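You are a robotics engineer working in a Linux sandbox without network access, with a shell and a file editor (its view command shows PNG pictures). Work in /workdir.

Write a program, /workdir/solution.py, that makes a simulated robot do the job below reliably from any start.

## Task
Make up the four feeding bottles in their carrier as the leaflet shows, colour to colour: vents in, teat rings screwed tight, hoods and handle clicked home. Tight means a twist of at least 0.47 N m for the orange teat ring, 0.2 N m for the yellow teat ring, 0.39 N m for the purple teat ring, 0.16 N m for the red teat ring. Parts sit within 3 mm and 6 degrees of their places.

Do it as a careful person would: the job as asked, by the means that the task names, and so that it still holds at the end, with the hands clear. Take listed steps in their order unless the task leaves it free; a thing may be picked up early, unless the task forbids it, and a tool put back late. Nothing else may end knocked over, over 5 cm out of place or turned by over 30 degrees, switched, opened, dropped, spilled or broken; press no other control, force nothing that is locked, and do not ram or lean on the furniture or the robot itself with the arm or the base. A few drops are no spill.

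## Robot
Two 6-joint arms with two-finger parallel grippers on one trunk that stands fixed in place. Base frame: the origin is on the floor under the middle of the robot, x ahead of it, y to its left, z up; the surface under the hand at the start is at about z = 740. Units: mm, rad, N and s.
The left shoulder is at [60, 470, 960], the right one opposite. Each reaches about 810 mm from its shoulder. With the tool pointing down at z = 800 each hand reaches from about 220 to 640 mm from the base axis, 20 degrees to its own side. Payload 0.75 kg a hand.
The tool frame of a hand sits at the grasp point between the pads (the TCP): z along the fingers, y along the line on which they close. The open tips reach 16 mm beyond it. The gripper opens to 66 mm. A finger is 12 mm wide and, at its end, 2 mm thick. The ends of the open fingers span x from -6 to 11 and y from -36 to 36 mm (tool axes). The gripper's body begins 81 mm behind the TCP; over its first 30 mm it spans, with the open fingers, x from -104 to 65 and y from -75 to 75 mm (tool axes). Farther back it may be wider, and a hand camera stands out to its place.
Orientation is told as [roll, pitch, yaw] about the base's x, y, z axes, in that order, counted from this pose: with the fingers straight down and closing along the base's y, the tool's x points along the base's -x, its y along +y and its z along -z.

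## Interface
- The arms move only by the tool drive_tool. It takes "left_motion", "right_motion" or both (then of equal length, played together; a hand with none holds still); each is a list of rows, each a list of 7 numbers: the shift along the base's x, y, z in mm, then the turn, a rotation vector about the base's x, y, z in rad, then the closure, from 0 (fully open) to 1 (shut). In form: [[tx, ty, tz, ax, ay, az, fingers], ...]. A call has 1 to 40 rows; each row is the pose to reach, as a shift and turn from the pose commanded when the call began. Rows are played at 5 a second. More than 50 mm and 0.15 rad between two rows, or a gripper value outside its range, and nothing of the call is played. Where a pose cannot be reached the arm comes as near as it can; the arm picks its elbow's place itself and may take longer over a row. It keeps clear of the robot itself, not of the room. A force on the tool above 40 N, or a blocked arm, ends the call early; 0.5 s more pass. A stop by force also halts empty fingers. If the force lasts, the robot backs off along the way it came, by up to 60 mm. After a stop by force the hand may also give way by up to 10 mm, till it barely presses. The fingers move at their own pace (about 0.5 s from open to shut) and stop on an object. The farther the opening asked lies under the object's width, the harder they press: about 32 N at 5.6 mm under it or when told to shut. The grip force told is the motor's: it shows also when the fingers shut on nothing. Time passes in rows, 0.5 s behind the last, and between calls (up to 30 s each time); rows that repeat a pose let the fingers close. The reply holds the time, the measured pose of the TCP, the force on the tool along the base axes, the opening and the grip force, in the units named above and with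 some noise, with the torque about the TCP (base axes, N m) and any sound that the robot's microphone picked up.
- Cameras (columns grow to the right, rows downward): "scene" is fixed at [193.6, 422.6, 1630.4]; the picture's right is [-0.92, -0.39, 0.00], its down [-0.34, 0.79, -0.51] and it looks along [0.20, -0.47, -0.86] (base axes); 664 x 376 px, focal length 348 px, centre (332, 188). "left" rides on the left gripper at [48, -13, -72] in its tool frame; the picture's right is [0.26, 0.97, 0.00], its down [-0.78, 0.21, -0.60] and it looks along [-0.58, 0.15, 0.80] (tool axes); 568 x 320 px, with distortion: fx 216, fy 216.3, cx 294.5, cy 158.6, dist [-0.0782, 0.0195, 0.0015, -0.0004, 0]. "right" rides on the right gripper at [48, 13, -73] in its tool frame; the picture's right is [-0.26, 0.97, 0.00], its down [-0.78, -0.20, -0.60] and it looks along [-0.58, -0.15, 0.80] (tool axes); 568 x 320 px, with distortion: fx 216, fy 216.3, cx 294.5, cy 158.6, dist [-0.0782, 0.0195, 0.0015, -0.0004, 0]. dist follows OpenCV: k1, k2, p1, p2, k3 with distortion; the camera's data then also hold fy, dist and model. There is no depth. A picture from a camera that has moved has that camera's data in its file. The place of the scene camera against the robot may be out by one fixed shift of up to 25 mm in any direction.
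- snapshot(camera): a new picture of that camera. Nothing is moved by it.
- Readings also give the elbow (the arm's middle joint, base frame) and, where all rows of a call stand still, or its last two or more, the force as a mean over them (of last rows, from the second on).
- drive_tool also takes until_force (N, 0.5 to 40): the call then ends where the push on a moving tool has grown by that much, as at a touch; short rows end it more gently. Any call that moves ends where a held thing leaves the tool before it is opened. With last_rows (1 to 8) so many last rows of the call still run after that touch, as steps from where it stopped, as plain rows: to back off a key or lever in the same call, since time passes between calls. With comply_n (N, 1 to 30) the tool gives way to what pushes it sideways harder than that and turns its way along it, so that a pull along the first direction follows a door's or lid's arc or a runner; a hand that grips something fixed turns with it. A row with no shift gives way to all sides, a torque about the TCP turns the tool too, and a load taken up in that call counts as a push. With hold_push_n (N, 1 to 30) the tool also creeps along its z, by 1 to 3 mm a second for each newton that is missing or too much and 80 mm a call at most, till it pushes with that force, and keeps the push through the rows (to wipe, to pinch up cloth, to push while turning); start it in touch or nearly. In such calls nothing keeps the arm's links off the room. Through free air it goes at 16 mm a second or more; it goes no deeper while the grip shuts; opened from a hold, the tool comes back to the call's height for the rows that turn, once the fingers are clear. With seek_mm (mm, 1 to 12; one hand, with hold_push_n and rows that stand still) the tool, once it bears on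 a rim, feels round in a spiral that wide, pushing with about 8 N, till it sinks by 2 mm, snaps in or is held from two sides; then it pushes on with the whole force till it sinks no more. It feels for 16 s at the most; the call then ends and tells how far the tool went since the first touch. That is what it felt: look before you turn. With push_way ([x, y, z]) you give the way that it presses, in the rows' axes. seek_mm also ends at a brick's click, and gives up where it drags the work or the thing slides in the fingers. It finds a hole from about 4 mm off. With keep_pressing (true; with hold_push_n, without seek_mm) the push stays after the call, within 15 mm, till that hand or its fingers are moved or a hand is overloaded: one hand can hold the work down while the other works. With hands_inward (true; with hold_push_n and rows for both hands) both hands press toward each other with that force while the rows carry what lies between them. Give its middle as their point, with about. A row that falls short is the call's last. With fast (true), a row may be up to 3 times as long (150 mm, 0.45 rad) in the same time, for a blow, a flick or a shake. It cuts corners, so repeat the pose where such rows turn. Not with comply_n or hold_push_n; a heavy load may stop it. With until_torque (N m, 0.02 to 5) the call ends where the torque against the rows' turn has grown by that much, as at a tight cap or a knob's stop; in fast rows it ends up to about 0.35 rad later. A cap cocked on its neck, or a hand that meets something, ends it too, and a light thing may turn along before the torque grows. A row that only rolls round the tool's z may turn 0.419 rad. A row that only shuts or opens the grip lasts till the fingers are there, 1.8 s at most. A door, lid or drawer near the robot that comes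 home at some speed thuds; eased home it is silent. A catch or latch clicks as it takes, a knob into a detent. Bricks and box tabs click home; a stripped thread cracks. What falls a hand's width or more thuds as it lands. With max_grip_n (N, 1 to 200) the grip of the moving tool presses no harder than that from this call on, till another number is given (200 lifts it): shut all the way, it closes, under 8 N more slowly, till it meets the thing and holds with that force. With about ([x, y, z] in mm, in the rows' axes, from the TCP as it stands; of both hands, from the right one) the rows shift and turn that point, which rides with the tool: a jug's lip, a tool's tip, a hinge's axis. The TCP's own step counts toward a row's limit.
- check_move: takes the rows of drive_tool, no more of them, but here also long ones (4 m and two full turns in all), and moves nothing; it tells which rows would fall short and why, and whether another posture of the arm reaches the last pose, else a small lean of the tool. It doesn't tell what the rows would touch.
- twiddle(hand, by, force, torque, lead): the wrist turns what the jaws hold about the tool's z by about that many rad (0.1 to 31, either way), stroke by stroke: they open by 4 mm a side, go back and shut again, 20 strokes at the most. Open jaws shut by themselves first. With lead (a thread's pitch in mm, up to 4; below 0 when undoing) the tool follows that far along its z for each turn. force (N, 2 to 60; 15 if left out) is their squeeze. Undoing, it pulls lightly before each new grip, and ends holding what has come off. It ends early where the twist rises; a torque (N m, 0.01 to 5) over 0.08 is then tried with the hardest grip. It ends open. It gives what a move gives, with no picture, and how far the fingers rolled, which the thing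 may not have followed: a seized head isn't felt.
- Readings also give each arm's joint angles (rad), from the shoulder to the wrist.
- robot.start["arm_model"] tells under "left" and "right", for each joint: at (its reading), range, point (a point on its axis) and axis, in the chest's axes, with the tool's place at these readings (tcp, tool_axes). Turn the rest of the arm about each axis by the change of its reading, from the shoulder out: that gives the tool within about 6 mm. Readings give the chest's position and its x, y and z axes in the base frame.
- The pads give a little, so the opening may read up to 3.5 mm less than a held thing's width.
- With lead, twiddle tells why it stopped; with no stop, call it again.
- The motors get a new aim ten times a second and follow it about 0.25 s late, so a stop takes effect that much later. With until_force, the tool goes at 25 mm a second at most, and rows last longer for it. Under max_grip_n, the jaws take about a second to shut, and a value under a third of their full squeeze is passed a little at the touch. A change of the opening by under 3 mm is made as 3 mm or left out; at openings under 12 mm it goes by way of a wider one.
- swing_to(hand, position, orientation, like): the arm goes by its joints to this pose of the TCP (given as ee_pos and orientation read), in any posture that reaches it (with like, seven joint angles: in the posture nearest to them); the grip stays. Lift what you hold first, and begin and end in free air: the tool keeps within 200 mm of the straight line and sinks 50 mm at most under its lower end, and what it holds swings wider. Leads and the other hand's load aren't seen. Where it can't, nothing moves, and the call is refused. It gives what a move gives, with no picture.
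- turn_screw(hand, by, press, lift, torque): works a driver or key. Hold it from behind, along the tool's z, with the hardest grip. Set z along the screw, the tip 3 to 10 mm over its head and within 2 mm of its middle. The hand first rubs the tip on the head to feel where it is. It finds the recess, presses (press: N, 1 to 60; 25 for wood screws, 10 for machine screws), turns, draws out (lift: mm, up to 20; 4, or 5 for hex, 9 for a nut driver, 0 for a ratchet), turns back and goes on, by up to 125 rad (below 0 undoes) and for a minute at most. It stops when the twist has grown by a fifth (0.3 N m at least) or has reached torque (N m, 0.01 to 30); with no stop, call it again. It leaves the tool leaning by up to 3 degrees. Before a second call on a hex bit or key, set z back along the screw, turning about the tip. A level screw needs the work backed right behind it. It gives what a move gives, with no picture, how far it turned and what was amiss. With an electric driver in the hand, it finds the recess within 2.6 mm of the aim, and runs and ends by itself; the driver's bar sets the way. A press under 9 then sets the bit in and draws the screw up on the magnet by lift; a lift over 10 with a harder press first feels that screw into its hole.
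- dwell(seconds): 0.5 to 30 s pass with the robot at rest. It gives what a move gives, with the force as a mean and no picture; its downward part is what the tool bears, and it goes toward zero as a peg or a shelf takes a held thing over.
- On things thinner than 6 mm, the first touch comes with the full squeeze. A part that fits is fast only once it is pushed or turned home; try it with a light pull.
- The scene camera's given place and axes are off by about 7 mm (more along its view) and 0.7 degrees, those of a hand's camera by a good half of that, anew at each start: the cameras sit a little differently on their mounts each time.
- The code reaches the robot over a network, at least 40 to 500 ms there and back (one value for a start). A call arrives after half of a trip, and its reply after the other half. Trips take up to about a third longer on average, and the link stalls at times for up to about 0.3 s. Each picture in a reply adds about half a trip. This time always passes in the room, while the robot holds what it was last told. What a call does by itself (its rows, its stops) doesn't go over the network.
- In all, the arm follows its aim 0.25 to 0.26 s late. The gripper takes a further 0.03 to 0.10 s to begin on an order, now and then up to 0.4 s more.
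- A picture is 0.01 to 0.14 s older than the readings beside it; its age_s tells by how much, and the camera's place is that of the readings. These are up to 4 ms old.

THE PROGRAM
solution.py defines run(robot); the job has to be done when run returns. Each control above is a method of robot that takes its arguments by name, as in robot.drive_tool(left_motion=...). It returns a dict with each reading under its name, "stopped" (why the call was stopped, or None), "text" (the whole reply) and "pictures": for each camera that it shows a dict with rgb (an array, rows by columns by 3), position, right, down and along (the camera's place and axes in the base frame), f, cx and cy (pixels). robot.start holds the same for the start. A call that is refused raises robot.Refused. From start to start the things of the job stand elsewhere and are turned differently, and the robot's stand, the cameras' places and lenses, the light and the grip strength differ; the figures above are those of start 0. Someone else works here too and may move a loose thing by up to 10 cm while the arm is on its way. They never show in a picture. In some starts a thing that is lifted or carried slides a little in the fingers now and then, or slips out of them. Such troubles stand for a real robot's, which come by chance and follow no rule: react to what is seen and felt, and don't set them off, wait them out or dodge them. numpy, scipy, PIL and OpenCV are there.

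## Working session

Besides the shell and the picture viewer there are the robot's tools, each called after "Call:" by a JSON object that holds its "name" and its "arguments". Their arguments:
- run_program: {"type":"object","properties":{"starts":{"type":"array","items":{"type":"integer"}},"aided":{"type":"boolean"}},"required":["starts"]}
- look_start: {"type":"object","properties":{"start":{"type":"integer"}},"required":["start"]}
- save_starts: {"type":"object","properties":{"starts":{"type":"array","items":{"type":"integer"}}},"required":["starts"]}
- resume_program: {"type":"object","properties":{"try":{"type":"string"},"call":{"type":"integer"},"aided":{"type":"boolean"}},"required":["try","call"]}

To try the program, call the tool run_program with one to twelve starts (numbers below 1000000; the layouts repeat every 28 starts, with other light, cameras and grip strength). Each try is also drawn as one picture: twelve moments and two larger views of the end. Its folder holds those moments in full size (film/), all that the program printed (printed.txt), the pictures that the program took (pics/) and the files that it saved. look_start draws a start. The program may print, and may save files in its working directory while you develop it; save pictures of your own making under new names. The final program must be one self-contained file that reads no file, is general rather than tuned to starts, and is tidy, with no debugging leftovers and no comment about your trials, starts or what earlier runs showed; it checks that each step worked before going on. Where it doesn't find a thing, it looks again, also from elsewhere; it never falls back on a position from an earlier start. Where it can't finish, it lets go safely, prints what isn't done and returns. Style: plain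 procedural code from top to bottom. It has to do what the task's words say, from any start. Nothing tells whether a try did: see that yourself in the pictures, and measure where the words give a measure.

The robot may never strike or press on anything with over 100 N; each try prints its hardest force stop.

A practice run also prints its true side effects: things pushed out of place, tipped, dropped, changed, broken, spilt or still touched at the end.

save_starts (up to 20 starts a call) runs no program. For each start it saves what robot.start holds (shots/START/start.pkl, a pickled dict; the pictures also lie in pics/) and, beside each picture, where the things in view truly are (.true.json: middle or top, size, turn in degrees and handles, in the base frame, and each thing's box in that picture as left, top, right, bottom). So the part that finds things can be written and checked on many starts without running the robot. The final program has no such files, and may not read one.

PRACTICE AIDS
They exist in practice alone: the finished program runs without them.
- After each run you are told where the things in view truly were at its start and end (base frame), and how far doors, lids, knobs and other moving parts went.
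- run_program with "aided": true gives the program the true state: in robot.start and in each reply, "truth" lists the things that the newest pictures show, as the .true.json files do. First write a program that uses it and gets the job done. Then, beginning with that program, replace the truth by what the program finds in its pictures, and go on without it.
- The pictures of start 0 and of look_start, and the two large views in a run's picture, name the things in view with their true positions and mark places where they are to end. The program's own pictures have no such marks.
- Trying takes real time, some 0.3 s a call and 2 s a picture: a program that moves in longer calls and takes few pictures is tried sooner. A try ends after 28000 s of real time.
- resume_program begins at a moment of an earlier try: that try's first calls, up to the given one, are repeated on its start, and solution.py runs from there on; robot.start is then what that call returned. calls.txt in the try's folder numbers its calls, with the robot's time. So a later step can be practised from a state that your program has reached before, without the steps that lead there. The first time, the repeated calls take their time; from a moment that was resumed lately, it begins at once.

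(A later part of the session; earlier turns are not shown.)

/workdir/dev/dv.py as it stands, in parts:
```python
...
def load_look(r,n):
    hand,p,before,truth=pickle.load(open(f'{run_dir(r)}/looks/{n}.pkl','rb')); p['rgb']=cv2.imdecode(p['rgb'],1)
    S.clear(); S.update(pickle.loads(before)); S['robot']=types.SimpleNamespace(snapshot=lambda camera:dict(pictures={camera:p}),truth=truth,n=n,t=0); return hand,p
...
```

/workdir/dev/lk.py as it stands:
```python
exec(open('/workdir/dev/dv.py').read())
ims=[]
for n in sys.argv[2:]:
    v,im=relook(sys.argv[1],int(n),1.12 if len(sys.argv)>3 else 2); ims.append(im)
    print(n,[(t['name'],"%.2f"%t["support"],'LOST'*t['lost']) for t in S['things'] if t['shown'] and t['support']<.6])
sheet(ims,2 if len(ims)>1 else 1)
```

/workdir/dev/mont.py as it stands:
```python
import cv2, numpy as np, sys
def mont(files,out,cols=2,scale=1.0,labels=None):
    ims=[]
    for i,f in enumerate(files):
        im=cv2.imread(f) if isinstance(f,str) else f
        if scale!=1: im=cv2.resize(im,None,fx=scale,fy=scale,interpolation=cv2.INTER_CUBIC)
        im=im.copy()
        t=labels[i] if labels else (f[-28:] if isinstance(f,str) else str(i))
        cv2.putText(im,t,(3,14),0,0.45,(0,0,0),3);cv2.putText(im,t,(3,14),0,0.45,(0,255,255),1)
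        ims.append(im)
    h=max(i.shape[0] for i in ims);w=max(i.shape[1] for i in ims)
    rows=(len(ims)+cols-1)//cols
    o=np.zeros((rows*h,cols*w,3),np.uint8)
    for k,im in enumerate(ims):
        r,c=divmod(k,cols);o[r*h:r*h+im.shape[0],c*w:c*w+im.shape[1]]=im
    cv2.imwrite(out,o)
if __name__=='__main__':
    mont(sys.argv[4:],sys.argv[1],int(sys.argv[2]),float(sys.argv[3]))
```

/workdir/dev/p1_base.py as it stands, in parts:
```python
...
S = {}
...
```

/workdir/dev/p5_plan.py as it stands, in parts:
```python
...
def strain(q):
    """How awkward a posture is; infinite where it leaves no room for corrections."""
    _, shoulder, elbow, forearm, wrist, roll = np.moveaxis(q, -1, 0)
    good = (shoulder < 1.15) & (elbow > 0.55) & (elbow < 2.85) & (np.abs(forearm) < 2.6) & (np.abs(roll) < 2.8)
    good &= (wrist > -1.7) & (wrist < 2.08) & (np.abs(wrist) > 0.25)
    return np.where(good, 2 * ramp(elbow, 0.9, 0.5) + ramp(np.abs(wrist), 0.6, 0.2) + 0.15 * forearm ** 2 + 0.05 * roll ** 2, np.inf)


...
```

View /workdir/start0/pics/000_scene.png

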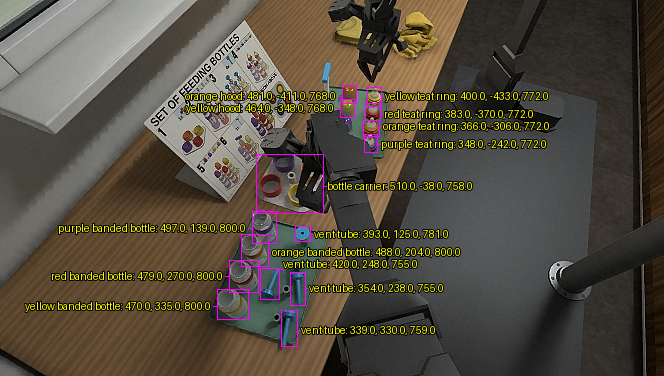

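Call:
{"name": "run_program", "arguments": {"starts": [0,22,25], "aided": true}}

```text
start 0: the program ran to its end; ended at 1403 s after 933 calls; force stops 0; side effects: feed vent0 is still touched; picture: runs/020_start0/film.png
truly, at the start (base frame, mm): bottle carrier middle [510.0, -38.0, 758.0], turned 93.0 degrees; orange banded bottle middle [488.0, 204.0, 800.0], turned -82.0 degrees; vent tube middle [339.0, 330.0, 759.0], turned 15.0 degrees; yellow banded bottle middle [470.0, 335.0, 800.0], turned -82.0 degrees; vent tube middle [420.0, 248.0, 755.0], turned -165.0 degrees; purple banded bottle middle [497.0, 139.0, 800.0], turned -82.0 degrees; vent tube middle [354.0, 238.0, 755.0], turned 27.0 degrees; red banded bottle middle [479.0, 270.0, 800.0], turned -82.0 degrees; vent tube middle [393.0, 125.0, 781.0], turned 98.0 degrees; orange teat ring middle [366.0, -306.0, 772.0], turned 105.0 degrees; orange hood middle [481.0, -411.0, 768.0], turned 105.0 degrees; yellow teat ring middle [400.0, -433.0, 772.0], turned 105.0 degrees; yellow hood middle [464.0, -348.0, 768.0], turned 105.0 degrees; purple teat ring middle [348.0, -242.0, 772.0], turned 105.0 degrees; purple hood middle [447.0, -284.0, 768.0], turned 105.0 degrees; red teat ring middle [383.0, -370.0, 772.0], turned 105.0 degrees
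truly, at the end (base frame, mm): bottle carrier middle [515.0, -40.0, 758.0], turned 93.0 degrees; orange banded bottle middle [472.0, -88.0, 802.0], turned -168.0 degrees; vent tube middle [467.0, 7.0, 900.0], turned 45.0 degrees; yellow banded bottle middle [466.0, 2.0, 802.0], turned -125.0 degrees; vent tube middle [472.0, -87.0, 825.0], turned 114.0 degrees; purple banded bottle middle [561.0, -82.0, 802.0], turned -159.0 degrees; vent tube middle [562.0, -83.0, 825.0], turned 45.0 degrees; red banded bottle middle [557.0, 7.0, 802.0], turned -160.0 degrees; vent tube middle [557.0, 7.0, 825.0], turned 28.0 degrees; orange teat ring middle [366.0, -306.0, 772.0], turned 105.0 degrees; orange hood middle [481.0, -411.0, 768.0], turned 105.0 degrees; yellow teat ring middle [400.0, -433.0, 772.0], turned 105.0 degrees; yellow hood middle [464.0, -348.0, 768.0], turned 105.0 degrees; purple teat ring middle [348.0, -242.0, 772.0], turned 105.0 degrees; purple hood middle [447.0, -284.0, 768.0], turned 105.0 degrees; red teat ring middle [383.0, -370.0, 772.0], turned 105.0 degrees
survey True
bottle purple True 115.9
bottle orange True 156.2
bottle red True 195.4
bottle yellow True 232.1
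vent purple True 528.0
vent orange True 576.3
vent red True 638.5
vent yellow False 1403.1
329.323696267

start 22: the program ran to its end; ended at 1231 s after 1168 calls; force stops 51, the hardest at 48 N; side effects: feed vent1 on the floor; feed bottle red is still touched; picture: runs/020_start22/film.png
truly, at the start (base frame, mm): bottle carrier middle [537.0, 122.0, 758.0], turned -89.0 degrees; orange banded bottle middle [505.0, 366.0, 800.0], turned -88.0 degrees; vent tube middle [396.0, 494.0, 781.0], turned 92.0 degrees; yellow banded bottle middle [501.0, 497.0, 800.0], turned -88.0 degrees; vent tube middle [464.0, 402.0, 755.0], turned -156.0 degrees; purple banded bottle middle [507.0, 300.0, 800.0], turned -88.0 degrees; vent tube middle [396.0, 376.0, 755.0], turned 90.0 degrees; red banded bottle middle [503.0, 432.0, 800.0], turned -88.0 degrees; vent tube middle [402.0, 296.0, 781.0], turned 92.0 degrees; orange teat ring middle [400.0, -100.0, 772.0], turned 81.0 degrees; orange hood middle [463.0, -244.0, 768.0], turned 81.0 degrees; yellow teat ring middle [380.0, -231.0, 772.0], turned 81.0 degrees; yellow hood middle [473.0, -178.0, 768.0], turned 81.0 degrees; purple teat ring middle [409.0, -35.0, 772.0], turned 81.0 degrees; purple hood middle [483.0, -113.0, 768.0], turned 81.0 degrees; red teat ring middle [390.0, -166.0, 772.0], turned 81.0 degrees
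truly, at the end (base frame, mm): bottle carrier middle [540.0, 115.0, 758.0], turned -88.0 degrees; orange banded bottle middle [583.0, 160.0, 802.0], turned -103.0 degrees; vent tube middle [587.0, 70.0, 825.0], turned -161.0 degrees; yellow banded bottle middle [587.0, 70.0, 802.0], turned -105.0 degrees; purple banded bottle middle [494.0, 157.0, 802.0], turned -123.0 degrees; vent tube middle [497.0, 156.0, 937.0], turned 8.0 degrees; red banded bottle middle [497.0, 156.0, 914.0], turned -147.0 degrees; vent tube middle [584.0, 161.0, 825.0], turned 125.0 degrees; orange teat ring middle [400.0, -100.0, 772.0], turned 81.0 degrees; orange hood middle [463.0, -244.0, 768.0], turned 81.0 degrees; yellow teat ring middle [380.0, -231.0, 772.0], turned 81.0 degrees; yellow hood middle [473.0, -178.0, 768.0], turned 81.0 degrees; purple teat ring middle [409.0, -35.0, 772.0], turned 81.0 degrees; purple hood middle [483.0, -113.0, 768.0], turned 81.0 degrees; red teat ring middle [390.0, -166.0, 772.0], turned 81.0 degrees; red hood middle [492.0, -48.0, 768.0], turned 81.0 degrees
survey True
bottle yellow True 87.9
bottle orange True 118.3
bottle red True 151.0
bottle purple True 183.5
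vent yellow True 215.2
vent orange True 300.7
vent red True 474.3
vent purple False 1231.2
177.668700033

start 25: the program ran to its end; ended at 979 s after 679 calls; force stops 0; side effects: none; picture: runs/020_start25/film.png
truly, at the start (base frame, mm): bottle carrier middle [428.0, -18.0, 758.0], turned -82.0 degrees; orange banded bottle middle [481.0, 211.0, 800.0], turned -97.0 degrees; vent tube middle [413.0, 363.0, 755.0], turned 44.0 degrees; yellow banded bottle middle [498.0, 342.0, 800.0], turned -97.0 degrees; vent tube middle [404.0, 318.0, 755.0], turned -90.0 degrees; purple banded bottle middle [473.0, 146.0, 800.0], turned -97.0 degrees; vent tube middle [337.0, 211.0, 755.0], turned 165.0 degrees; red banded bottle middle [489.0, 277.0, 800.0], turned -97.0 degrees; vent tube middle [368.0, 159.0, 781.0], turned 83.0 degrees; orange teat ring middle [345.0, -269.0, 772.0], turned 90.0 degrees; orange hood middle [428.0, -401.0, 768.0], turned 90.0 degrees; yellow teat ring middle [344.0, -401.0, 772.0], turned 90.0 degrees; yellow hood middle [428.0, -335.0, 768.0], turned 90.0 degrees; purple teat ring middle [345.0, -203.0, 772.0], turned 90.0 degrees; purple hood middle [429.0, -269.0, 768.0], turned 90.0 degrees; red teat ring middle [344.0, -335.0, 772.0], turned 90.0 degrees
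truly, at the end (base frame, mm): bottle carrier middle [430.0, -18.0, 758.0], turned -83.0 degrees; orange banded bottle middle [470.0, 32.0, 802.0], turned -108.0 degrees; vent tube middle [470.0, 32.0, 825.0], turned 37.0 degrees; yellow banded bottle middle [481.0, -58.0, 802.0], turned 162.0 degrees; vent tube middle [380.0, 20.0, 825.0], turned 33.0 degrees; purple banded bottle middle [379.0, 20.0, 802.0], turned -116.0 degrees; vent tube middle [389.0, -70.0, 825.0], turned 55.0 degrees; red banded bottle middle [390.0, -69.0, 802.0], turned -117.0 degrees; vent tube middle [482.0, -58.0, 825.0], turned 157.0 degrees; orange teat ring middle [345.0, -269.0, 772.0], turned 90.0 degrees; orange hood middle [428.0, -401.0, 768.0], turned 90.0 degrees; yellow teat ring middle [344.0, -401.0, 772.0], turned 90.0 degrees; yellow hood middle [428.0, -335.0, 768.0], turned 90.0 degrees; purple teat ring middle [345.0, -203.0, 772.0], turned 90.0 degrees; purple hood middle [429.0, -269.0, 768.0], turned 90.0 degrees; red teat ring middle [344.0, -335.0, 772.0], turned 90.0 degrees
survey True
bottle yellow True 79.0
bottle red True 117.9
bottle orange True 152.4
bottle purple True 203.8
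vent yellow True 617.0
vent red True 866.3
vent orange True 931.5
vent purple True 977.6
145.36509197
```

```bash
cd /workdir; grep -v "^\[[0-9 ]*\] *$" runs/020_start25/log.txt | cut -c1-170 | sed -n 12,150p
```

```text
[24 43] look l 0.4s ok12 
[24 43] seat_bottle yellow
[24 43]   grip h106 tilt 40 flip 0
[24 43]   pick left yellow bottle 7 15
[26 48]    look l 0.3s ok3 
[29 52]    settle [-0.7  0.6 -2. ] -> [-0.9  1.4 -1.5  0.6  0.5 -0.6] 2
[30 52]    look l 0.3s ok2 yB3
[33 56]    settle [ 0.1 -0.1  0.6] -> [ 0.1  2.3 -0.1  0.6 -0.  -0.1] 2
[34 58]    shut l 35.1 33.0
[36 59]    look l 0.3s ok2 yB*8(1,-1,2|0)
[36 59]  place left carrier [45. 45.  6.]
[38 66]    look r 0.3s ok11 yB*0(0,1,1|-1)
[39 66]    look l 0.3s ok1 yB*8(-1,1,1|-1)
[43 70]    look r 0.2s ok11 yB*0(-2,0,1|-1)
[44 70]    look l 0.1s ok1 yB*8(-2,1,1|-1)
[45 73]   lower 21 [1.2 0.4 2.5] [-0.1 -1.4  1.9] True
[46 75]   lower -0 [1.4 0.2 2. ] [ 0.4 -1.9  1.5] True
[47 76]   settle [-1.4 -0.2 -2. ] -> [-1.6 -0.1 -2.  -0.1  0.3 -0.4] 1
[49 79]  confirm yellow bottle [45. 45.  6.] left
[50 79]   look l 0.3s ok6 
[51 79]   look r 0.4s ok11 
[51 79] seat_bottle red
[51 79]   grip h106 tilt 30 flip 0
[51 79]   pick left red bottle 5 60
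[53 85]    look l 0.3s ok4 
[56 89]    settle [-1.3  1.5  0.3] -> [-0.4 -0.3 -1.2 -0.   0.2  0.2] 2
[57 89]    look l 0.3s ok4 
[61 95]    shut l 35.3 32.1
[63 96]    look l 0.2s ok5 rB*8(1,2,0|0)
[63 96]  place left carrier [ 45. -45.   6.]
[65 99]     look r 0.4s ok10 oH4 rB*0(1,2,2|0)
[67 106]    look r 0.5s ok12 oH4 rB*9(1,0,0|-1)
[68 106]    look l 0.2s ok8 rB*8(1,0,-1|0)
[71 111]    settle [ 1.5  2.1 -3.4] -> [ 0.1 -0.4 -1.4  0.2  0.1  0.3] 3
[72 112]   lower 21 [ 0.4  0.1 -0.3] [ 0.8 -1.5  2.5] True
[73 114]   lower -0 [ 1.6 -0.3  0.9] [ 0.6 -1.8  3.2] True
[74 115]   settle [-1.6  0.3 -0.9] -> [-1.4  0.4 -0.7  0.5  0.2 -0.4] 1
[76 118]  confirm red bottle [ 45. -45.   6.] left
[77 118]   look l 0.2s ok12 
[78 118]   look r 0.5s ok12 oH4
[78 118] seat_bottle orange
[78 118]   grip h106 tilt 20 flip 0
[78 118]   pick left orange bottle 3 65
[80 123]    look l 0.6s ok4 rH!2
[84 127]    look l 0.3s ok3 rH!0
[86 131]    shut l 35.3 32.8
[88 133]    look l 0.6s ok3 rH!4 oB*9(1,0,0|0)
[88 133]  place left carrier [-45.  45.   6.]
[90 135]     look r 0.4s ok10 V8(2,2,0|-1) oB*7(1,0,0|1) V8(2,2,0|-1)
[92 140]    look r 0.4s ok10 V8(2,2,0|-1) oB*9(0,0,-1|-1) V8(2,2,0|-1)
[93 140]    look l 0.5s ok7 rH3 oB*9(0,0,1|-1)
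[96 145]    settle [ 0.6 -0.2 -7.5] -> [ 1.4 -1.1  3.3 -0.4 -1.2 -0.8] 3
[97 146]   lower 21 [ 1.7 -0.4  0.8] [ 0.9 -3.2  2.2] True
[98 148]   lower -0 [ 1.  -1.6  1.8] [ 0.8 -1.2  3.4] True
[99 149]   settle [-1.   1.6 -1.8] -> [-0.9  1.  -1.8  0.8  0.6 -0.5] 1
[101 152]  confirm orange bottle [-45.  45.   6.] left
[102 152]   look l 0.4s ok6 
[103 152]   look r 0.3s ok10 V7(1,2,0|-1)
[103 152] seat_bottle purple
[103 152]   grip h106 tilt 10 flip 0
[103 152]   pick left purple bottle 1 64
[105 156]    look l 0.9s ok4 pR!0 oH!0
[108 161]    settle [-0.4  1.7  0.1] -> [ 1.6  0.5  0.  -0.1 -0.2  0.1] 2
[109 161]    look l 1.5s ok3 yH!0 pH!0 pR!0 oH!0
[113 169]    shut l 35.1 32.7
[115 170]    look l 1.4s ok4 yH!0 pH!1 pR!0 oH!0 pB*9(0,0,-1|0)
[115 170]  place left carrier [-45. -45.   6.]
[117 175]    look r 1.7s ok10 yH!0 pH!0 pR!0 oH!0 pB*9(-1,0,-1|0) V7(2,2,0|-1)
[118 175]    look l 0.7s ok5 yH!0 pH!0 pR!0 oH!0 pB*9(0,0,0|-1)
[121 181]    settle [ 3.1  2.4 -5.8] -> [ 0.8  0.7 -0.8 -0.4  0.1 -0. ] 3
[122 181]    look r 1.3s ok10 yH!0 pH!0 pR!0 oH!0 pB*9(0,0,0|-1) V7(2,2,0|-1)
[123 181]    look l 0.7s ok5 yH!0 pH!0 pR!0 oH!0 pB*9(0,0,0|-1)
[126 188]    settle [ 1.  -0.3 -1.2] -> [ 1.   1.4 -0.5 -0.1  0.1 -0.1] 3
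[127 189]   lower 21 [ 0.5 -3.1  5.7] [ 0.6 -1.2  5.7] False
[129 190]    look r 1.2s ok10 yH!0 pH!0 pR!0 oH!0 pB*8(0,0,0|0) V7(2,2,0|-1)
[130 190]    look l 0.5s ok5 yH!0 pH!0 pR!0 oH!0 pB*9(0,0,-1|-1)
[133 196]    settle [-0.8  2.5 -5.7] -> [ 0.8  1.2 -0.8  0.2  0.6  0.6] 3
[134 198]   lower 21 [-2.2 -0.8 -4. ] [-0.8  2.1  1.2] True
[135 200]   lower -0 [-0.3 -1.   1.4] [ 0.6 -0.1  5. ] True
[136 201]   settle [ 0.3  1.  -1.4] -> [-0.2  0.9 -1.3  0.1  0.4  0.1] 1
[138 204]  confirm purple bottle [-45. -45.   6.] left
[139 204]   look l 1.4s ok7 yH!0 pH!0 pR!0 oH!0
[140 204]   look r 1.4s ok10 yH!0 pH!0 pR!0 oH!0 V7(2,3,0|-1) V7(1,2,0|-1)
[140 204] fit_vent yellow
[140 204]  search fn [439.9 245.7 744. ]
[140 204]   grip h73 tilt 40 flip 0
[140 204]   pick left vent 7 44
[142 213]    look l 1.2s ok5 rH!2 yH!0 pH!0 pR!0 oH!0 V7(0,2,1|2)
[146 218]    look l 1.6s ok4 rH!0 yH!0 pH!0 pR!0 oH!0 V7(0,2,1|2)
[150 225]    shut l 32.3 32.7
[152 227]    look l 0.5s ok10 pR!0 V*6(-1,-2,-1|1)
[152 227]  place left yellow bottle [ 0.   0.  41.5]
[154 232]    look r 0.9s ok10 pR!0 V8(0,2,1|2) V7(2,3,0|-1) V*8(2,1,0|0) V6(1,2,0|-1)
[155 232]    look l 0.8s ok7 pR!0 V*5(1,-1,0|-1)
[158 238]    settle [ 3.6 -0.6 -8.5] -> [-0.   0.4 -1.3  0.5  0.3 -0.2] 3
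[159 238]    look r 0.8s ok10 pR!0 V8(0,2,1|2) V8(1,4,0|-1) V*8(0,0,0|-1)
[160 238]    look l 0.6s ok7 pR!0 V*5(1,-1,-1|-1)
[163 244]    settle [-0.  -1.1 -1.2] -> [-1.3  1.8 -0.4  0.8  0.8 -0.4] 3
[164 246]   lower 61 [ 0.6 -0.8  2.8] [ 0.9 -2.9  2.3] True
[165 248]   lower 3 [ 1.6 -1.7  7.1] [-2.1  1.6  3.9] False
[167 250]    look r 0.7s ok10 pR!0 V8(0,3,0|2) V8(1,4,0|-1) V*8(1,0,-1|-1) V7(0,2,0|-1)
[168 250]    look l 0.7s ok7 pR!0 V*5(0,0,0|0)
[171 256]    settle [ 1.3  1.  -5.7] -> [ 1.2  0.5  1.2 -0.  -0.7 -0.1] 3
[172 257]   lower 61 [ 0.2 -0.3  1.2] [ 0.1 -1.5  2.4] True
[173 260]   lower 3 [ 2.2 -3.3  7.5] [ 1.5 -2.5  5.1] False
[175 262]    look r 0.9s ok10 pR!0 V9(0,3,0|2) V8(1,4,0|-1) V*8(1,0,-1|-1) V7(0,2,0|-2)
[176 262]    look l 1.0s ok7 pR!0 V*5(1,0,0|-1)
[179 267]    look r 0.8s ok10 pR!0 V8(0,3,0|2) V8(1,5,0|0) V*8(0,0,0|-1) V7(0,2,0|-2)
[180 267]    look l 1.1s ok7 pR!0 V*5(0,-1,-1|-1)
[183 273]    settle [-0.3 -1.3  1.1] -> [ 0.2  1.5 -2.2  0.2  0.  -0.2] 3
[184 275]   lower 61 [ 0.9 -1.3 -1.4] [ 0.6 -1.   1.6] True
[185 277]   lower 3 [ 3.8 -2.9  7.3] [ 1.3 -2.7  6.7] False
[186 279]  place FAILED
[186 279]  place left yellow bottle [ 0.   0.  41.5]
[188 281]    look r 0.8s ok10 pR!0 V8(0,3,0|2) V7(1,5,0|0) V*8(0,0,-1|-1) V7(0,3,0|-2)
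[189 281]    look l 0.9s ok7 pR!0 V*5(1,0,0|-1)
[192 287]    settle [ 0.5  0.6 -6.3] -> [ 1.  -0.2  0.9 -0.1 -0.4  0.2] 3
[193 288]   lower 61 [ 2.3  0.9 -1.8] [ 1.7 -1.3  1.7] True
[194 291]   lower 3 [ 3.6 -1.4  6.7] [-2.   1.7  5.7] False
[196 293]    look r 0.5s ok10 pR!0 V8(0,3,0|2) V8(1,5,-1|0) V*8(1,0,-1|-1) V7(1,3,0|-2)
[197 293]    look l 1.0s ok7 pR!0 V*5(1,0,-1|-1)
[200 298]    settle [2.  0.4 0. ] -> [ 1.8  0.9  1.5 -0.5  0.3  0.1] 3
[201 300]   lower 61 [-1.4 -1.4 -2.7] [ 1.1 -2.2  2.2] True
[202 302]   lower 3 [ 2.6 -2.   7.1] [ 0.  -0.6  6.8] False
[204 304]    look r 0.5s ok10 pR!0 V8(0,3,0|2) V8(1,6,-1|0) V*8(0,0,0|0) V8(1,3,0|-2)
[205 304]    look l 0.6s ok7 pR!0 V*5(1,-1,-1|0)
[208 310]    settle [-1.2 -1.8 -0.5] -> [-1.3  1.  -2.3  0.6  0.5 -0. ] 3
[209 312]   lower 61 [ 0.4 -0.5 -4.2] [ 0.1 -0.6  1.4] True
[210 314]   lower 3 [ 3.3 -3.1  7.3] [ 1.2 -1.4  6.9] False
[211 316]  place FAILED
[211 316]  place left yellow bottle [ 0.   0.  41.5]
[213 318]    look r 0.5s ok10 pR!0 V8(0,3,0|2) V7(2,6,-1|0) V*8(1,1,-1|-1) V8(1,3,0|-2)
[214 318]    look l 0.8s ok6 pR!0 V*4(1,-1,-1|-1)
[218 323]    look r 0.9s ok10 pR!0 V8(0,3,0|2) V7(2,6,-1|0) V*8(1,0,0|0) V8(1,3,0|-2)
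[219 323]    look l 0.6s ok7 pR!0 V*5(2,-1,-1|-1)
[223 331]   lower 61 [ 0.9 -0.4 -2.3] [ 1.7 -1.5  1.5] True
[224 333]   lower 3 [ 3.4 -2.   7.2] [ 1.9 -2.1  5.6] False
[226 335]    look r 0.7s ok10 pR!0 V8(0,4,0|2) V8(2,7,-1|0) V*8(2,0,0|0) V7(1,3,0|-2)
[227 335]    look l 0.9s ok7 pR!0 V*5(1,-1,-1|0)
```

```bash
cd /workdir; grep -v "look\|settle" runs/020_start22/log.txt | cut -c1-150 | sed -n 38,135p
```

```text
[157 199]  place left yellow bottle [ 0.   0.  41.5]
[163 210]   lower 61 [-0.1 -1.5 -2.4] [0.3 0.5 2.7] True
[164 211]   lower 3 [ 1.8 -2.8  4. ] [ 1.4 -0.3  4.1] True
[167 215]  confirm vent [ 0.   0.  41.5] left
[169 215] fit_vent orange
[169 215]  search fn [458.1 394.  744. ]
[169 215]   grip h73 tilt 20 flip 0
[169 215]   pick left vent 3 57
[179 231]    shut l 32.2 32.8
[181 233]  place left orange bottle [ 0.   0.  41.5]
[193 245]   lower 61 [ 1.4  1.7 -0. ] [ 6.7 -4.1 -1.4] True
[194 247]   lower 3 [-0.9 -1.   6.4] [ 1.6 -1.   3.8] False
[201 254]   lower 61 [-1.4  0.3 -0.9] [-3.2  1.   0.5] True
[202 256]   lower 3 [2.2 0.4 6.8] [-2.6  0.4  4.1] False
[208 263]   lower 61 [-1.7  2.1 -6.2] [-7.2  3.8 -0.7] True
[209 265]   lower 3 [ 1.9 -1.4  6.7] [-3.5  3.1  5.1] False
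[210 267]  place FAILED
[210 267]  place left orange bottle [ 0.   0.  41.5]
[217 274]   lower 61 [1.1 0.4 2. ] [ 1.  -0.4  1.7] True
[218 276]   lower 3 [1.8 0.1 6.9] [ 1.9 -1.4  5.2] False
[229 287]   lower 61 [-0.1 -1.3  1.2] [ 1.5 -1.4  1.2] True
[230 289]   lower 3 [ 2.7 -1.2  7.3] [-0.1  0.4  4.9] False
[236 295]   lower 61 [ 0.9 -0.6 -1.1] [ 1.3 -1.7  2.5] True
[237 297]   lower 3 [0.7 0.7 2.7] [ 1.1 -0.4  4.4] True
[240 301]  confirm vent [ 0.   0.  41.5] left
[242 301] fit_vent red
[242 301]  search fn [458.1 394.  744. ]
[242 301]   grip h73 tilt 80 flip 0
[242 301]   pick left vent 15 0
[252 314]    shut l 32.2 32.2
[254 315]  place left red bottle [ 0.   0.  41.5]
[266 330]   lower 61 [-0.5 -1.8  2.5] [-2.9  2.6  1.6] True
[267 333]   lower 3 [ 1.  -0.8  4.8] [-2.8  2.4  3.3] False
[274 340]   lower 61 [-0.9  0.3  2.2] [0.1 0.  2.8] True
[275 342]   lower 3 [ 1.8 -0.8  4.8] [-3.1  3.2  3.3] False
[282 350]   lower 61 [-0.1 -0.4  4.6] [-0.4 -0.5  2.7] False
[283 351]  place FAILED
[283 351]  place left red bottle [ 0.   0.  41.5]
[290 358]   lower 61 [ 0.4  0.7 -0.6] [-1.4  1.6  1.5] True
[291 360]   lower 3 [ 2.5 -0.7  5.1] [-2.9  3.7  3.8] False
[298 368]   lower 61 [0.2 0.2 2.2] [ 0.3 -2.3  2.2] True
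[299 370]   lower 3 [-0.9 -6.1  7.6] [-2.8  3.4  4.4] False
[306 377]   lower 61 [-0.4  2.4  1.1] [0.1 0.  2.1] True
[307 379]   lower 3 [ 1.9 -0.5  5.2] [-2.6  3.3  4.4] False
[308 382]  place FAILED
[308 382]  place left red bottle [ 0.   0.  41.5]
[315 388]   lower 61 [ 1.3 -0.1 -0.2] [ 0.5 -1.6  2.9] True
[316 390]   lower 3 [-0.2 -3.3  5.8] [-1.7  4.1  5.1] False
[321 396]   lower 61 [-2.8 -2.5 -1.4] [-0.5  2.2  1.7] True
[322 398]   lower 3 [-0.  -4.1  6.5] [-3.3  2.1  3.7] False
[329 405]   lower 61 [0.2 1.1 0.3] [ 0.8 -1.3  1.6] True
[330 407]   lower 3 [2.1 0.2 5.1] [-2.6  2.5  3. ] False
[331 409]  place FAILED
[331 409]  place left red bottle [ 0.   0.  41.5]
[338 416]   lower 61 [-1.2  1.4  0.9] [0.5 0.3 2. ] True
[339 418]   lower 3 [ 1.1 -0.4  5.3] [-2.7  2.9  5.1] False
[346 426]   lower 61 [-1.1  0.2 -0.4] [ 0.2 -0.6  1.6] True
[347 428]   lower 3 [ 0.7 -1.9  5.8] [-2.7  3.1  4.7] False
[354 435]   lower 61 [ 1.3 -0.6 -0.9] [-3.1  2.9  2.4] True
[355 437]   lower 3 [ 2.1 -1.1  4.9] [-1.7  2.6  4.3] False
[356 439]  place FAILED
[356 439]  place left red bottle [ 0.   0.  41.5]
[363 446]   lower 61 [-2.  -0.6 -0.3] [ 1.3 -0.8  2.2] True
[364 448]   lower 3 [-0.6 -1.4  5.4] [-3.1  3.5  5. ] False
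[371 455]   lower 61 [-2.4 -0.4  0.1] [0.7 1.6 1.6] True
[372 457]   lower 3 [-1.3 -3.2  6.6] [-2.7  3.   5.5] False
[384 469]   lower 61 [-1.6 -0.5 -0.7] [-0.7 -0.4  1.7] True
[385 471]   lower 3 [ 0.3 -0.1  3.9] [-2.8  2.6  3.6] True
[388 474]  confirm vent [ 0.   0.  41.5] left
[390 474] fit_vent purple
[390 474]  search fn [458.1 394.  744. ]
[390 474]   grip h73 tilt 80 flip 0
[390 474]   pick left vent 15 0
[400 492]    shut l 32.2 32.5
[402 493]  place left purple bottle [ 0.   0.  41.5]
[403 497]     !! left hand out of reach, approached as far as the arm can: row 13 (row 13: the arm can't take that pose from this posture; short by 8.
[406 499]    !! left hand out of reach, approached as far as the arm can: row 1 (row 1: the arm can't take that pose from this posture; short by 3.0 m
[407 500]    !! left hand out of reach, approached as far as the arm can: row 2 (row 2: the arm can't take that pose from this posture; short by 13.0 
[409 505]    !! left hand out of reach, approached as far as the arm can: row 6 (row 6: joint 6 at its end (1 is at the shoulder); short by 4.0 mm and
[410 505]    !! left hand out of reach, approached as far as the arm can: row 1 (row 1: joint 6 at its end (1 is at the shoulder); short by 7.0 mm and
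[413 507]    !! left hand out of reach, approached as far as the arm can: row 1 (row 1: joint 6 at its end (1 is at the shoulder); short by 3.0 mm and
[414 508]    !! left hand out of reach, approached as far as the arm can: row 1 (row 1: joint 6 at its end (1 is at the shoulder); short by 2.0 mm and
[415 509]    !! left hand out of reach, approached as far as the arm can: row 1 (row 1: joint 6 at its end (1 is at the shoulder); short by 3.0 mm and
[418 512]    !! left hand out of reach, approached as far as the arm can: row 1 (row 1: joint 6 at its end (1 is at the shoulder); short by 3.0 mm and
[419 512]    !! left hand out of reach, approached as far as the arm can: row 1 (row 1: joint 6 at its end (1 is at the shoulder); short by 7.0 mm and
[420 513]    !! left hand out of reach, approached as far as the arm can: row 1 (row 1: joint 6 at its end (1 is at the shoulder); short by 7.0 mm and
[421 514]   !! left hand out of reach, approached as far as the arm can: row 1 (row 1: joint 6 at its end (1 is at the shoulder); short by 7.0 mm and 
[421 514]   lower 61 [ 30.6 111.3  14.7] [ 0.3 -0.5  1.8] False
[422 515]   !! left hand out of reach, approached as far as the arm can: row 1 (row 1: joint 6 at its end (1 is at the shoulder); short by 6.0 mm and 
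[425 518]    !! left hand out of reach, approached as far as the arm can: row 1 (row 1: joint 6 at its end (1 is at the shoulder); short by 6.0 mm and
[426 518]    !! left hand out of reach, approached as far as the arm can: row 1 (row 1: joint 6 at its end (1 is at the shoulder); short by 7.0 mm and
[427 519]    !! left hand out of reach, approached as far as the arm can: row 1 (row 1: joint 6 at its end (1 is at the shoulder); short by 6.0 mm and
[430 521]    !! left hand out of reach, approached as far as the arm can: row 1 (row 1: joint 6 at its end (1 is at the shoulder); short by 7.0 mm and
[431 522]    !! left hand out of reach, approached as far as the arm can: row 1 (row 1: joint 6 at its end (1 is at the shoulder); short by 7.0 mm and
[432 523]    !! left hand out of reach, approached as far as the arm can: row 1 (row 1: joint 6 at its end (1 is at the shoulder); short by 6.0 mm and
[435 525]    !! left hand out of reach, approached as far as the arm can: row 1 (row 1: joint 6 at its end (1 is at the shoulder); short by 6.0 mm and
[436 526]    !! left hand out of reach, approached as far as the arm can: row 1 (row 1: joint 6 at its end (1 is at the shoulder); short by 7.0 mm and
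[437 526]    !! left hand out of reach, approached as far as the arm can: row 1 (row 1: joint 6 at its end (1 is at the shoulder); short by 6.0 mm and
```

```bash
cd /workdir; grep -v "look\|settle\|lower" runs/020_start0/log.txt | cut -c1-150 | sed -n 1,90p | awk '{$1=$1};1' | paste -sd'|' | cut -c1-5000; grep -v "look\|settle\|lower" runs/020_start25/log.txt | sed -n 28,200p | awk '{$1=$1};1' | paste -sd'|' | cut -c1-3500
```

```text
[24 40] seat_bottle purple|[24 40] grip h106 tilt 60 flip 1|[24 40] pick left purple bottle 12 8|[34 55] shut l 34.9 31.6|[36 57] place left carrier [-45. -45. 6.]|[78 116] confirm purple bottle [-45. -45. 6.] left|[80 116] seat_bottle orange|[80 116] grip h106 tilt 40 flip 0|[80 116] pick left orange bottle 7 8|[90 137] shut l 34.9 31.9|[92 138] place left carrier [-45. 45. 6.]|[103 156] confirm orange bottle [-45. 45. 6.] left|[105 156] seat_bottle red|[105 156] grip h106 tilt 40 flip 0|[105 156] pick left red bottle 7 11|[114 171] shut l 35.2 31.8|[116 173] place left carrier [ 45. -45. 6.]|[132 195] confirm red bottle [ 45. -45. 6.] left|[134 195] seat_bottle yellow|[134 195] grip h106 tilt 20 flip 0|[134 195] pick left yellow bottle 3 71|[141 207] shut l 34.6 31.5|[143 209] place left carrier [45. 45. 6.]|[159 232] confirm yellow bottle [45. 45. 6.] left|[161 232] fit_vent purple|[161 232] search fn [441.2 228.3 744. ]|[161 232] grip h73 tilt 60 flip 0|[161 232] pick left vent 11 0|[170 248] shut l 32.2 31.9|[172 250] place left purple bottle [ 0. 0. 41.5]|[206 299] place FAILED|[206 299] place left purple bottle [ 0. 0. 41.5]|[230 335] place FAILED|[230 335] place left purple bottle [ 0. 0. 41.5]|[255 370] place FAILED|[255 370] place left purple bottle [ 0. 0. 41.5]|[280 405] place FAILED|[280 405] place left purple bottle [ 0. 0.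 41.5]|[320 456] place FAILED|[320 456] search fn [441.2 228.3 744. ]|[320 456] place left purple bottle [ 0. 0. 41.5]|[372 528] confirm vent [ 0. 0. 41.5] left|[374 528] fit_vent orange|[374 528] search fn [441.2 228.3 744. ]|[374 528] grip h73 tilt 60 flip 1|[374 528] pick left vent 12 0|[384 548] shut l 32.5 32.1|[386 550] place left orange bottle [ 0. 0. 41.5]|[397 576] confirm vent [ 0. 0. 41.5] left|[399 576] fit_vent red|[399 576] search fn [441.2 228.3 744. ]|[399 576] grip h73 tilt 40 flip 0|[399 576] pick left vent 7 9|[409 600] shut l 32.4 31.5|[411 602] place left red bottle [ 0. 0. 41.5]|[434 638] confirm vent [ 0. 0. 41.5] left|[436 638] fit_vent yellow|[436 638] search fn [441.2 228.3 744. ]|[436 638] grip h73 tilt 80 flip 0|[436 638] pick left vent 15 71|[446 654] shut l 31.5 32.0|[448 656] place left yellow bottle [ 0. 0. 41.5]|[483 711] place FAILED|[483 711] place left yellow bottle [ 0. 0. 41.5]|[513 756] place FAILED|[513 756] place left yellow bottle [ 0. 0. 41.5]|[543 805] place FAILED|[543 805] place left yellow bottle [ 0. 0. 41.5]|[573 851] place FAILED|[573 851] place left yellow bottle [ 0. 0. 41.5]|[603 898] place FAILED|[603 898] search fn [441.2 228.3 744. ]|[603 898] place left yellow bottle [ 0. 0. 41.5]|[638 951] place FAILED|[638 951] place left yellow bottle [ 0. 0. 41.5]|[678 1012] place FAILED|[678 1012] place left yellow bottle [ 0. 0. 41.5]|[713 1065] place FAILED|[713 1065] place left yellow bottle [ 0. 0. 41.5]|[748 1119] place FAILED|[748 1119] place left yellow bottle [ 0. 0. 41.5]|[788 1181] place FAILED|[788 1181] search fn [441.2 228.3 744. ]|[788 1181] place left yellow bottle [ 0. 0. 41.5]|[828 1240] place FAILED|[828 1240] place left yellow bottle [ 0. 0. 41.5]|[858 1286] place FAILED|[858 1286] place left yellow bottle [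 0. 0. 41.5]|[883 1324] place FAILED|[883 1324] place left yellow bottle [ 0. 0. 41.5]
[140 204] pick left vent 7 44|[150 225] shut l 32.3 32.7|[152 227] place left yellow bottle [ 0. 0. 41.5]|[186 279] place FAILED|[186 279] place left yellow bottle [ 0. 0. 41.5]|[211 316] place FAILED|[211 316] place left yellow bottle [ 0. 0. 41.5]|[239 356] place FAILED|[239 356] place left yellow bottle [ 0. 0. 41.5]|[264 393] place FAILED|[264 393] place left yellow bottle [ 0. 0. 41.5]|[294 437] place FAILED|[294 437] search fn [439.9 245.7 744. ]|[294 437] place left yellow bottle [ 0. 0. 41.5]|[324 480] place FAILED|[324 480] place left yellow bottle [ 0. 0. 41.5]|[353 521] place FAILED|[353 521] place left yellow bottle [ 0. 0. 41.5]|[383 564] place FAILED|[383 564] place left yellow bottle [ 0. 0. 41.5]|[408 602] place FAILED|[408 602] place left yellow bottle [ 0. 0. 41.5]|[419 617] confirm vent [ 0. 0. 41.5] left|[421 617] fit_vent red|[421 617] search fn [439.9 245.7 744. ]|[421 617] grip h73 tilt 60 flip 0|[421 617] pick left vent 11 0|[431 635] shut l 32.5 32.4|[433 637] place left red bottle [ 0. 0. 41.5]|[469 687] place FAILED|[469 687] place left red bottle [ 0. 0. 41.5]|[491 720] place FAILED|[491 720] place left red bottle [ 0. 0. 41.5]|[522 761] place FAILED|[522 761] place left red bottle [ 0. 0. 41.5]|[549 797] place FAILED|[549 797] place left red bottle [ 0. 0. 41.5]|[577 835] place FAILED|[577 835] search fn [439.9 245.7 744. ]|[577 835] place left red bottle [ 0. 0. 41.5]|[601 866] confirm vent [ 0. 0. 41.5] left|[603 866] fit_vent orange|[603 866] search fn [439.9 245.7 744. ]|[603 866] grip h73 tilt 90 flip 0|[603 866] pick left vent 17 69|[612 884] shut l 32.3 33.2|[614 885] place left orange bottle [ 0. 0. 41.5]|[647 932] confirm vent [ 0. 0. 41.5] left|[649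 932] fit_vent purple|[649 932] search fn [439.9 245.7 744. ]|[649 932] grip h73 tilt 40 flip 1|[649 932] pick left vent 8 3|[659 949] shut l 32.1 32.6|[661 951] place left purple bottle [ 0. 0. 41.5]|[677 978] confirm vent [ 0. 0. 41.5] left
```

```bash
cd /workdir; grep -n "^\[40[2-6] " runs/020_start22/log.txt | cut -c1-700; sed -n 402,407p runs/020_start22/calls.txt | cut -c1-400; cat > dev/t27.py <<'EOF'
exec(open('/workdir/dev/dv.py').read())
for n in (402,404,405,411,412):
    try:
        load_look('020_22',n); print(n,S['left']['q'],S['left']['lag'],strain(S['left']['q']))
    except Exception as e: print(n,e)
print(S['left']['limits'])
EOF
cd dev; python3 t27.py
```

```text
264:[402 493]    look l 0.2s ok1 V*8(0,2,-2|3)
265:[402 493]  place left purple bottle [ 0.   0.  41.5]
266:[403 497]     !! left hand out of reach, approached as far as the arm can: row 13 (row 13: the arm can't take that pose from this posture; short by 8.0 mm and 0.052 rad)
267:[404 497]    look r 0.5s ok10 V*0(2,1,1|3)
268:[405 497]    look l 0.2s ok2 V*8(5,1,-1|3)
269:[406 499]    !! left hand out of reach, approached as far as the arm can: row 1 (row 1: the arm can't take that pose from this posture; short by 3.0 mm and 0.122 rad)
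402 493.2 s snapshot
403 496.8 s drive_tool
404 496.9 s snapshot
405 497.5 s snapshot
406 498.8 s drive_tool
407 500.1 s drive_tool
402 [ 0.08  0.41  1.89 -0.02  0.84  1.79] [-0.   -0.01 -0.01 -0.    0.    0.  ] 0.16000671634593153
404 [ 0.45  0.19  2.04 -0.34  0.03  0.98] [ 0.21  0.09  0.11  0.19 -0.51 -0.59] inf
405 [ 0.45  0.19  2.04 -0.34  0.03  0.98] [ 0.21  0.09  0.11  0.19 -0.51 -0.59] inf
411 [ 0.22  0.25  2.21 -0.89 -0.66  3.05] [ 0.26  0.07  0.    0.88 -0.11 -1.84] inf
412 [ 0.22  0.25  2.21 -0.89 -0.66  3.05] [ 0.26  0.07  0.    0.88 -0.11 -1.84] inf
[[-3.05  3.05]
 [-1.82  1.22]
 [ 0.03  3.11]
 [-3.05  3.05]
 [-1.83  2.2 ]
 [-3.05  3.05]]
```

```bash
cd /workdir/dev; python3 lk.py 020_25 80 105 109 117
```

```text
80 [('red hood', '0.20', 'LOST')]
105 [('purple ring', '0.00', 'LOST'), ('orange hood', '0.00', 'LOST')]
109 [('yellow hood', '0.00', 'LOST'), ('purple hood', '0.00', 'LOST')]
117 []
```

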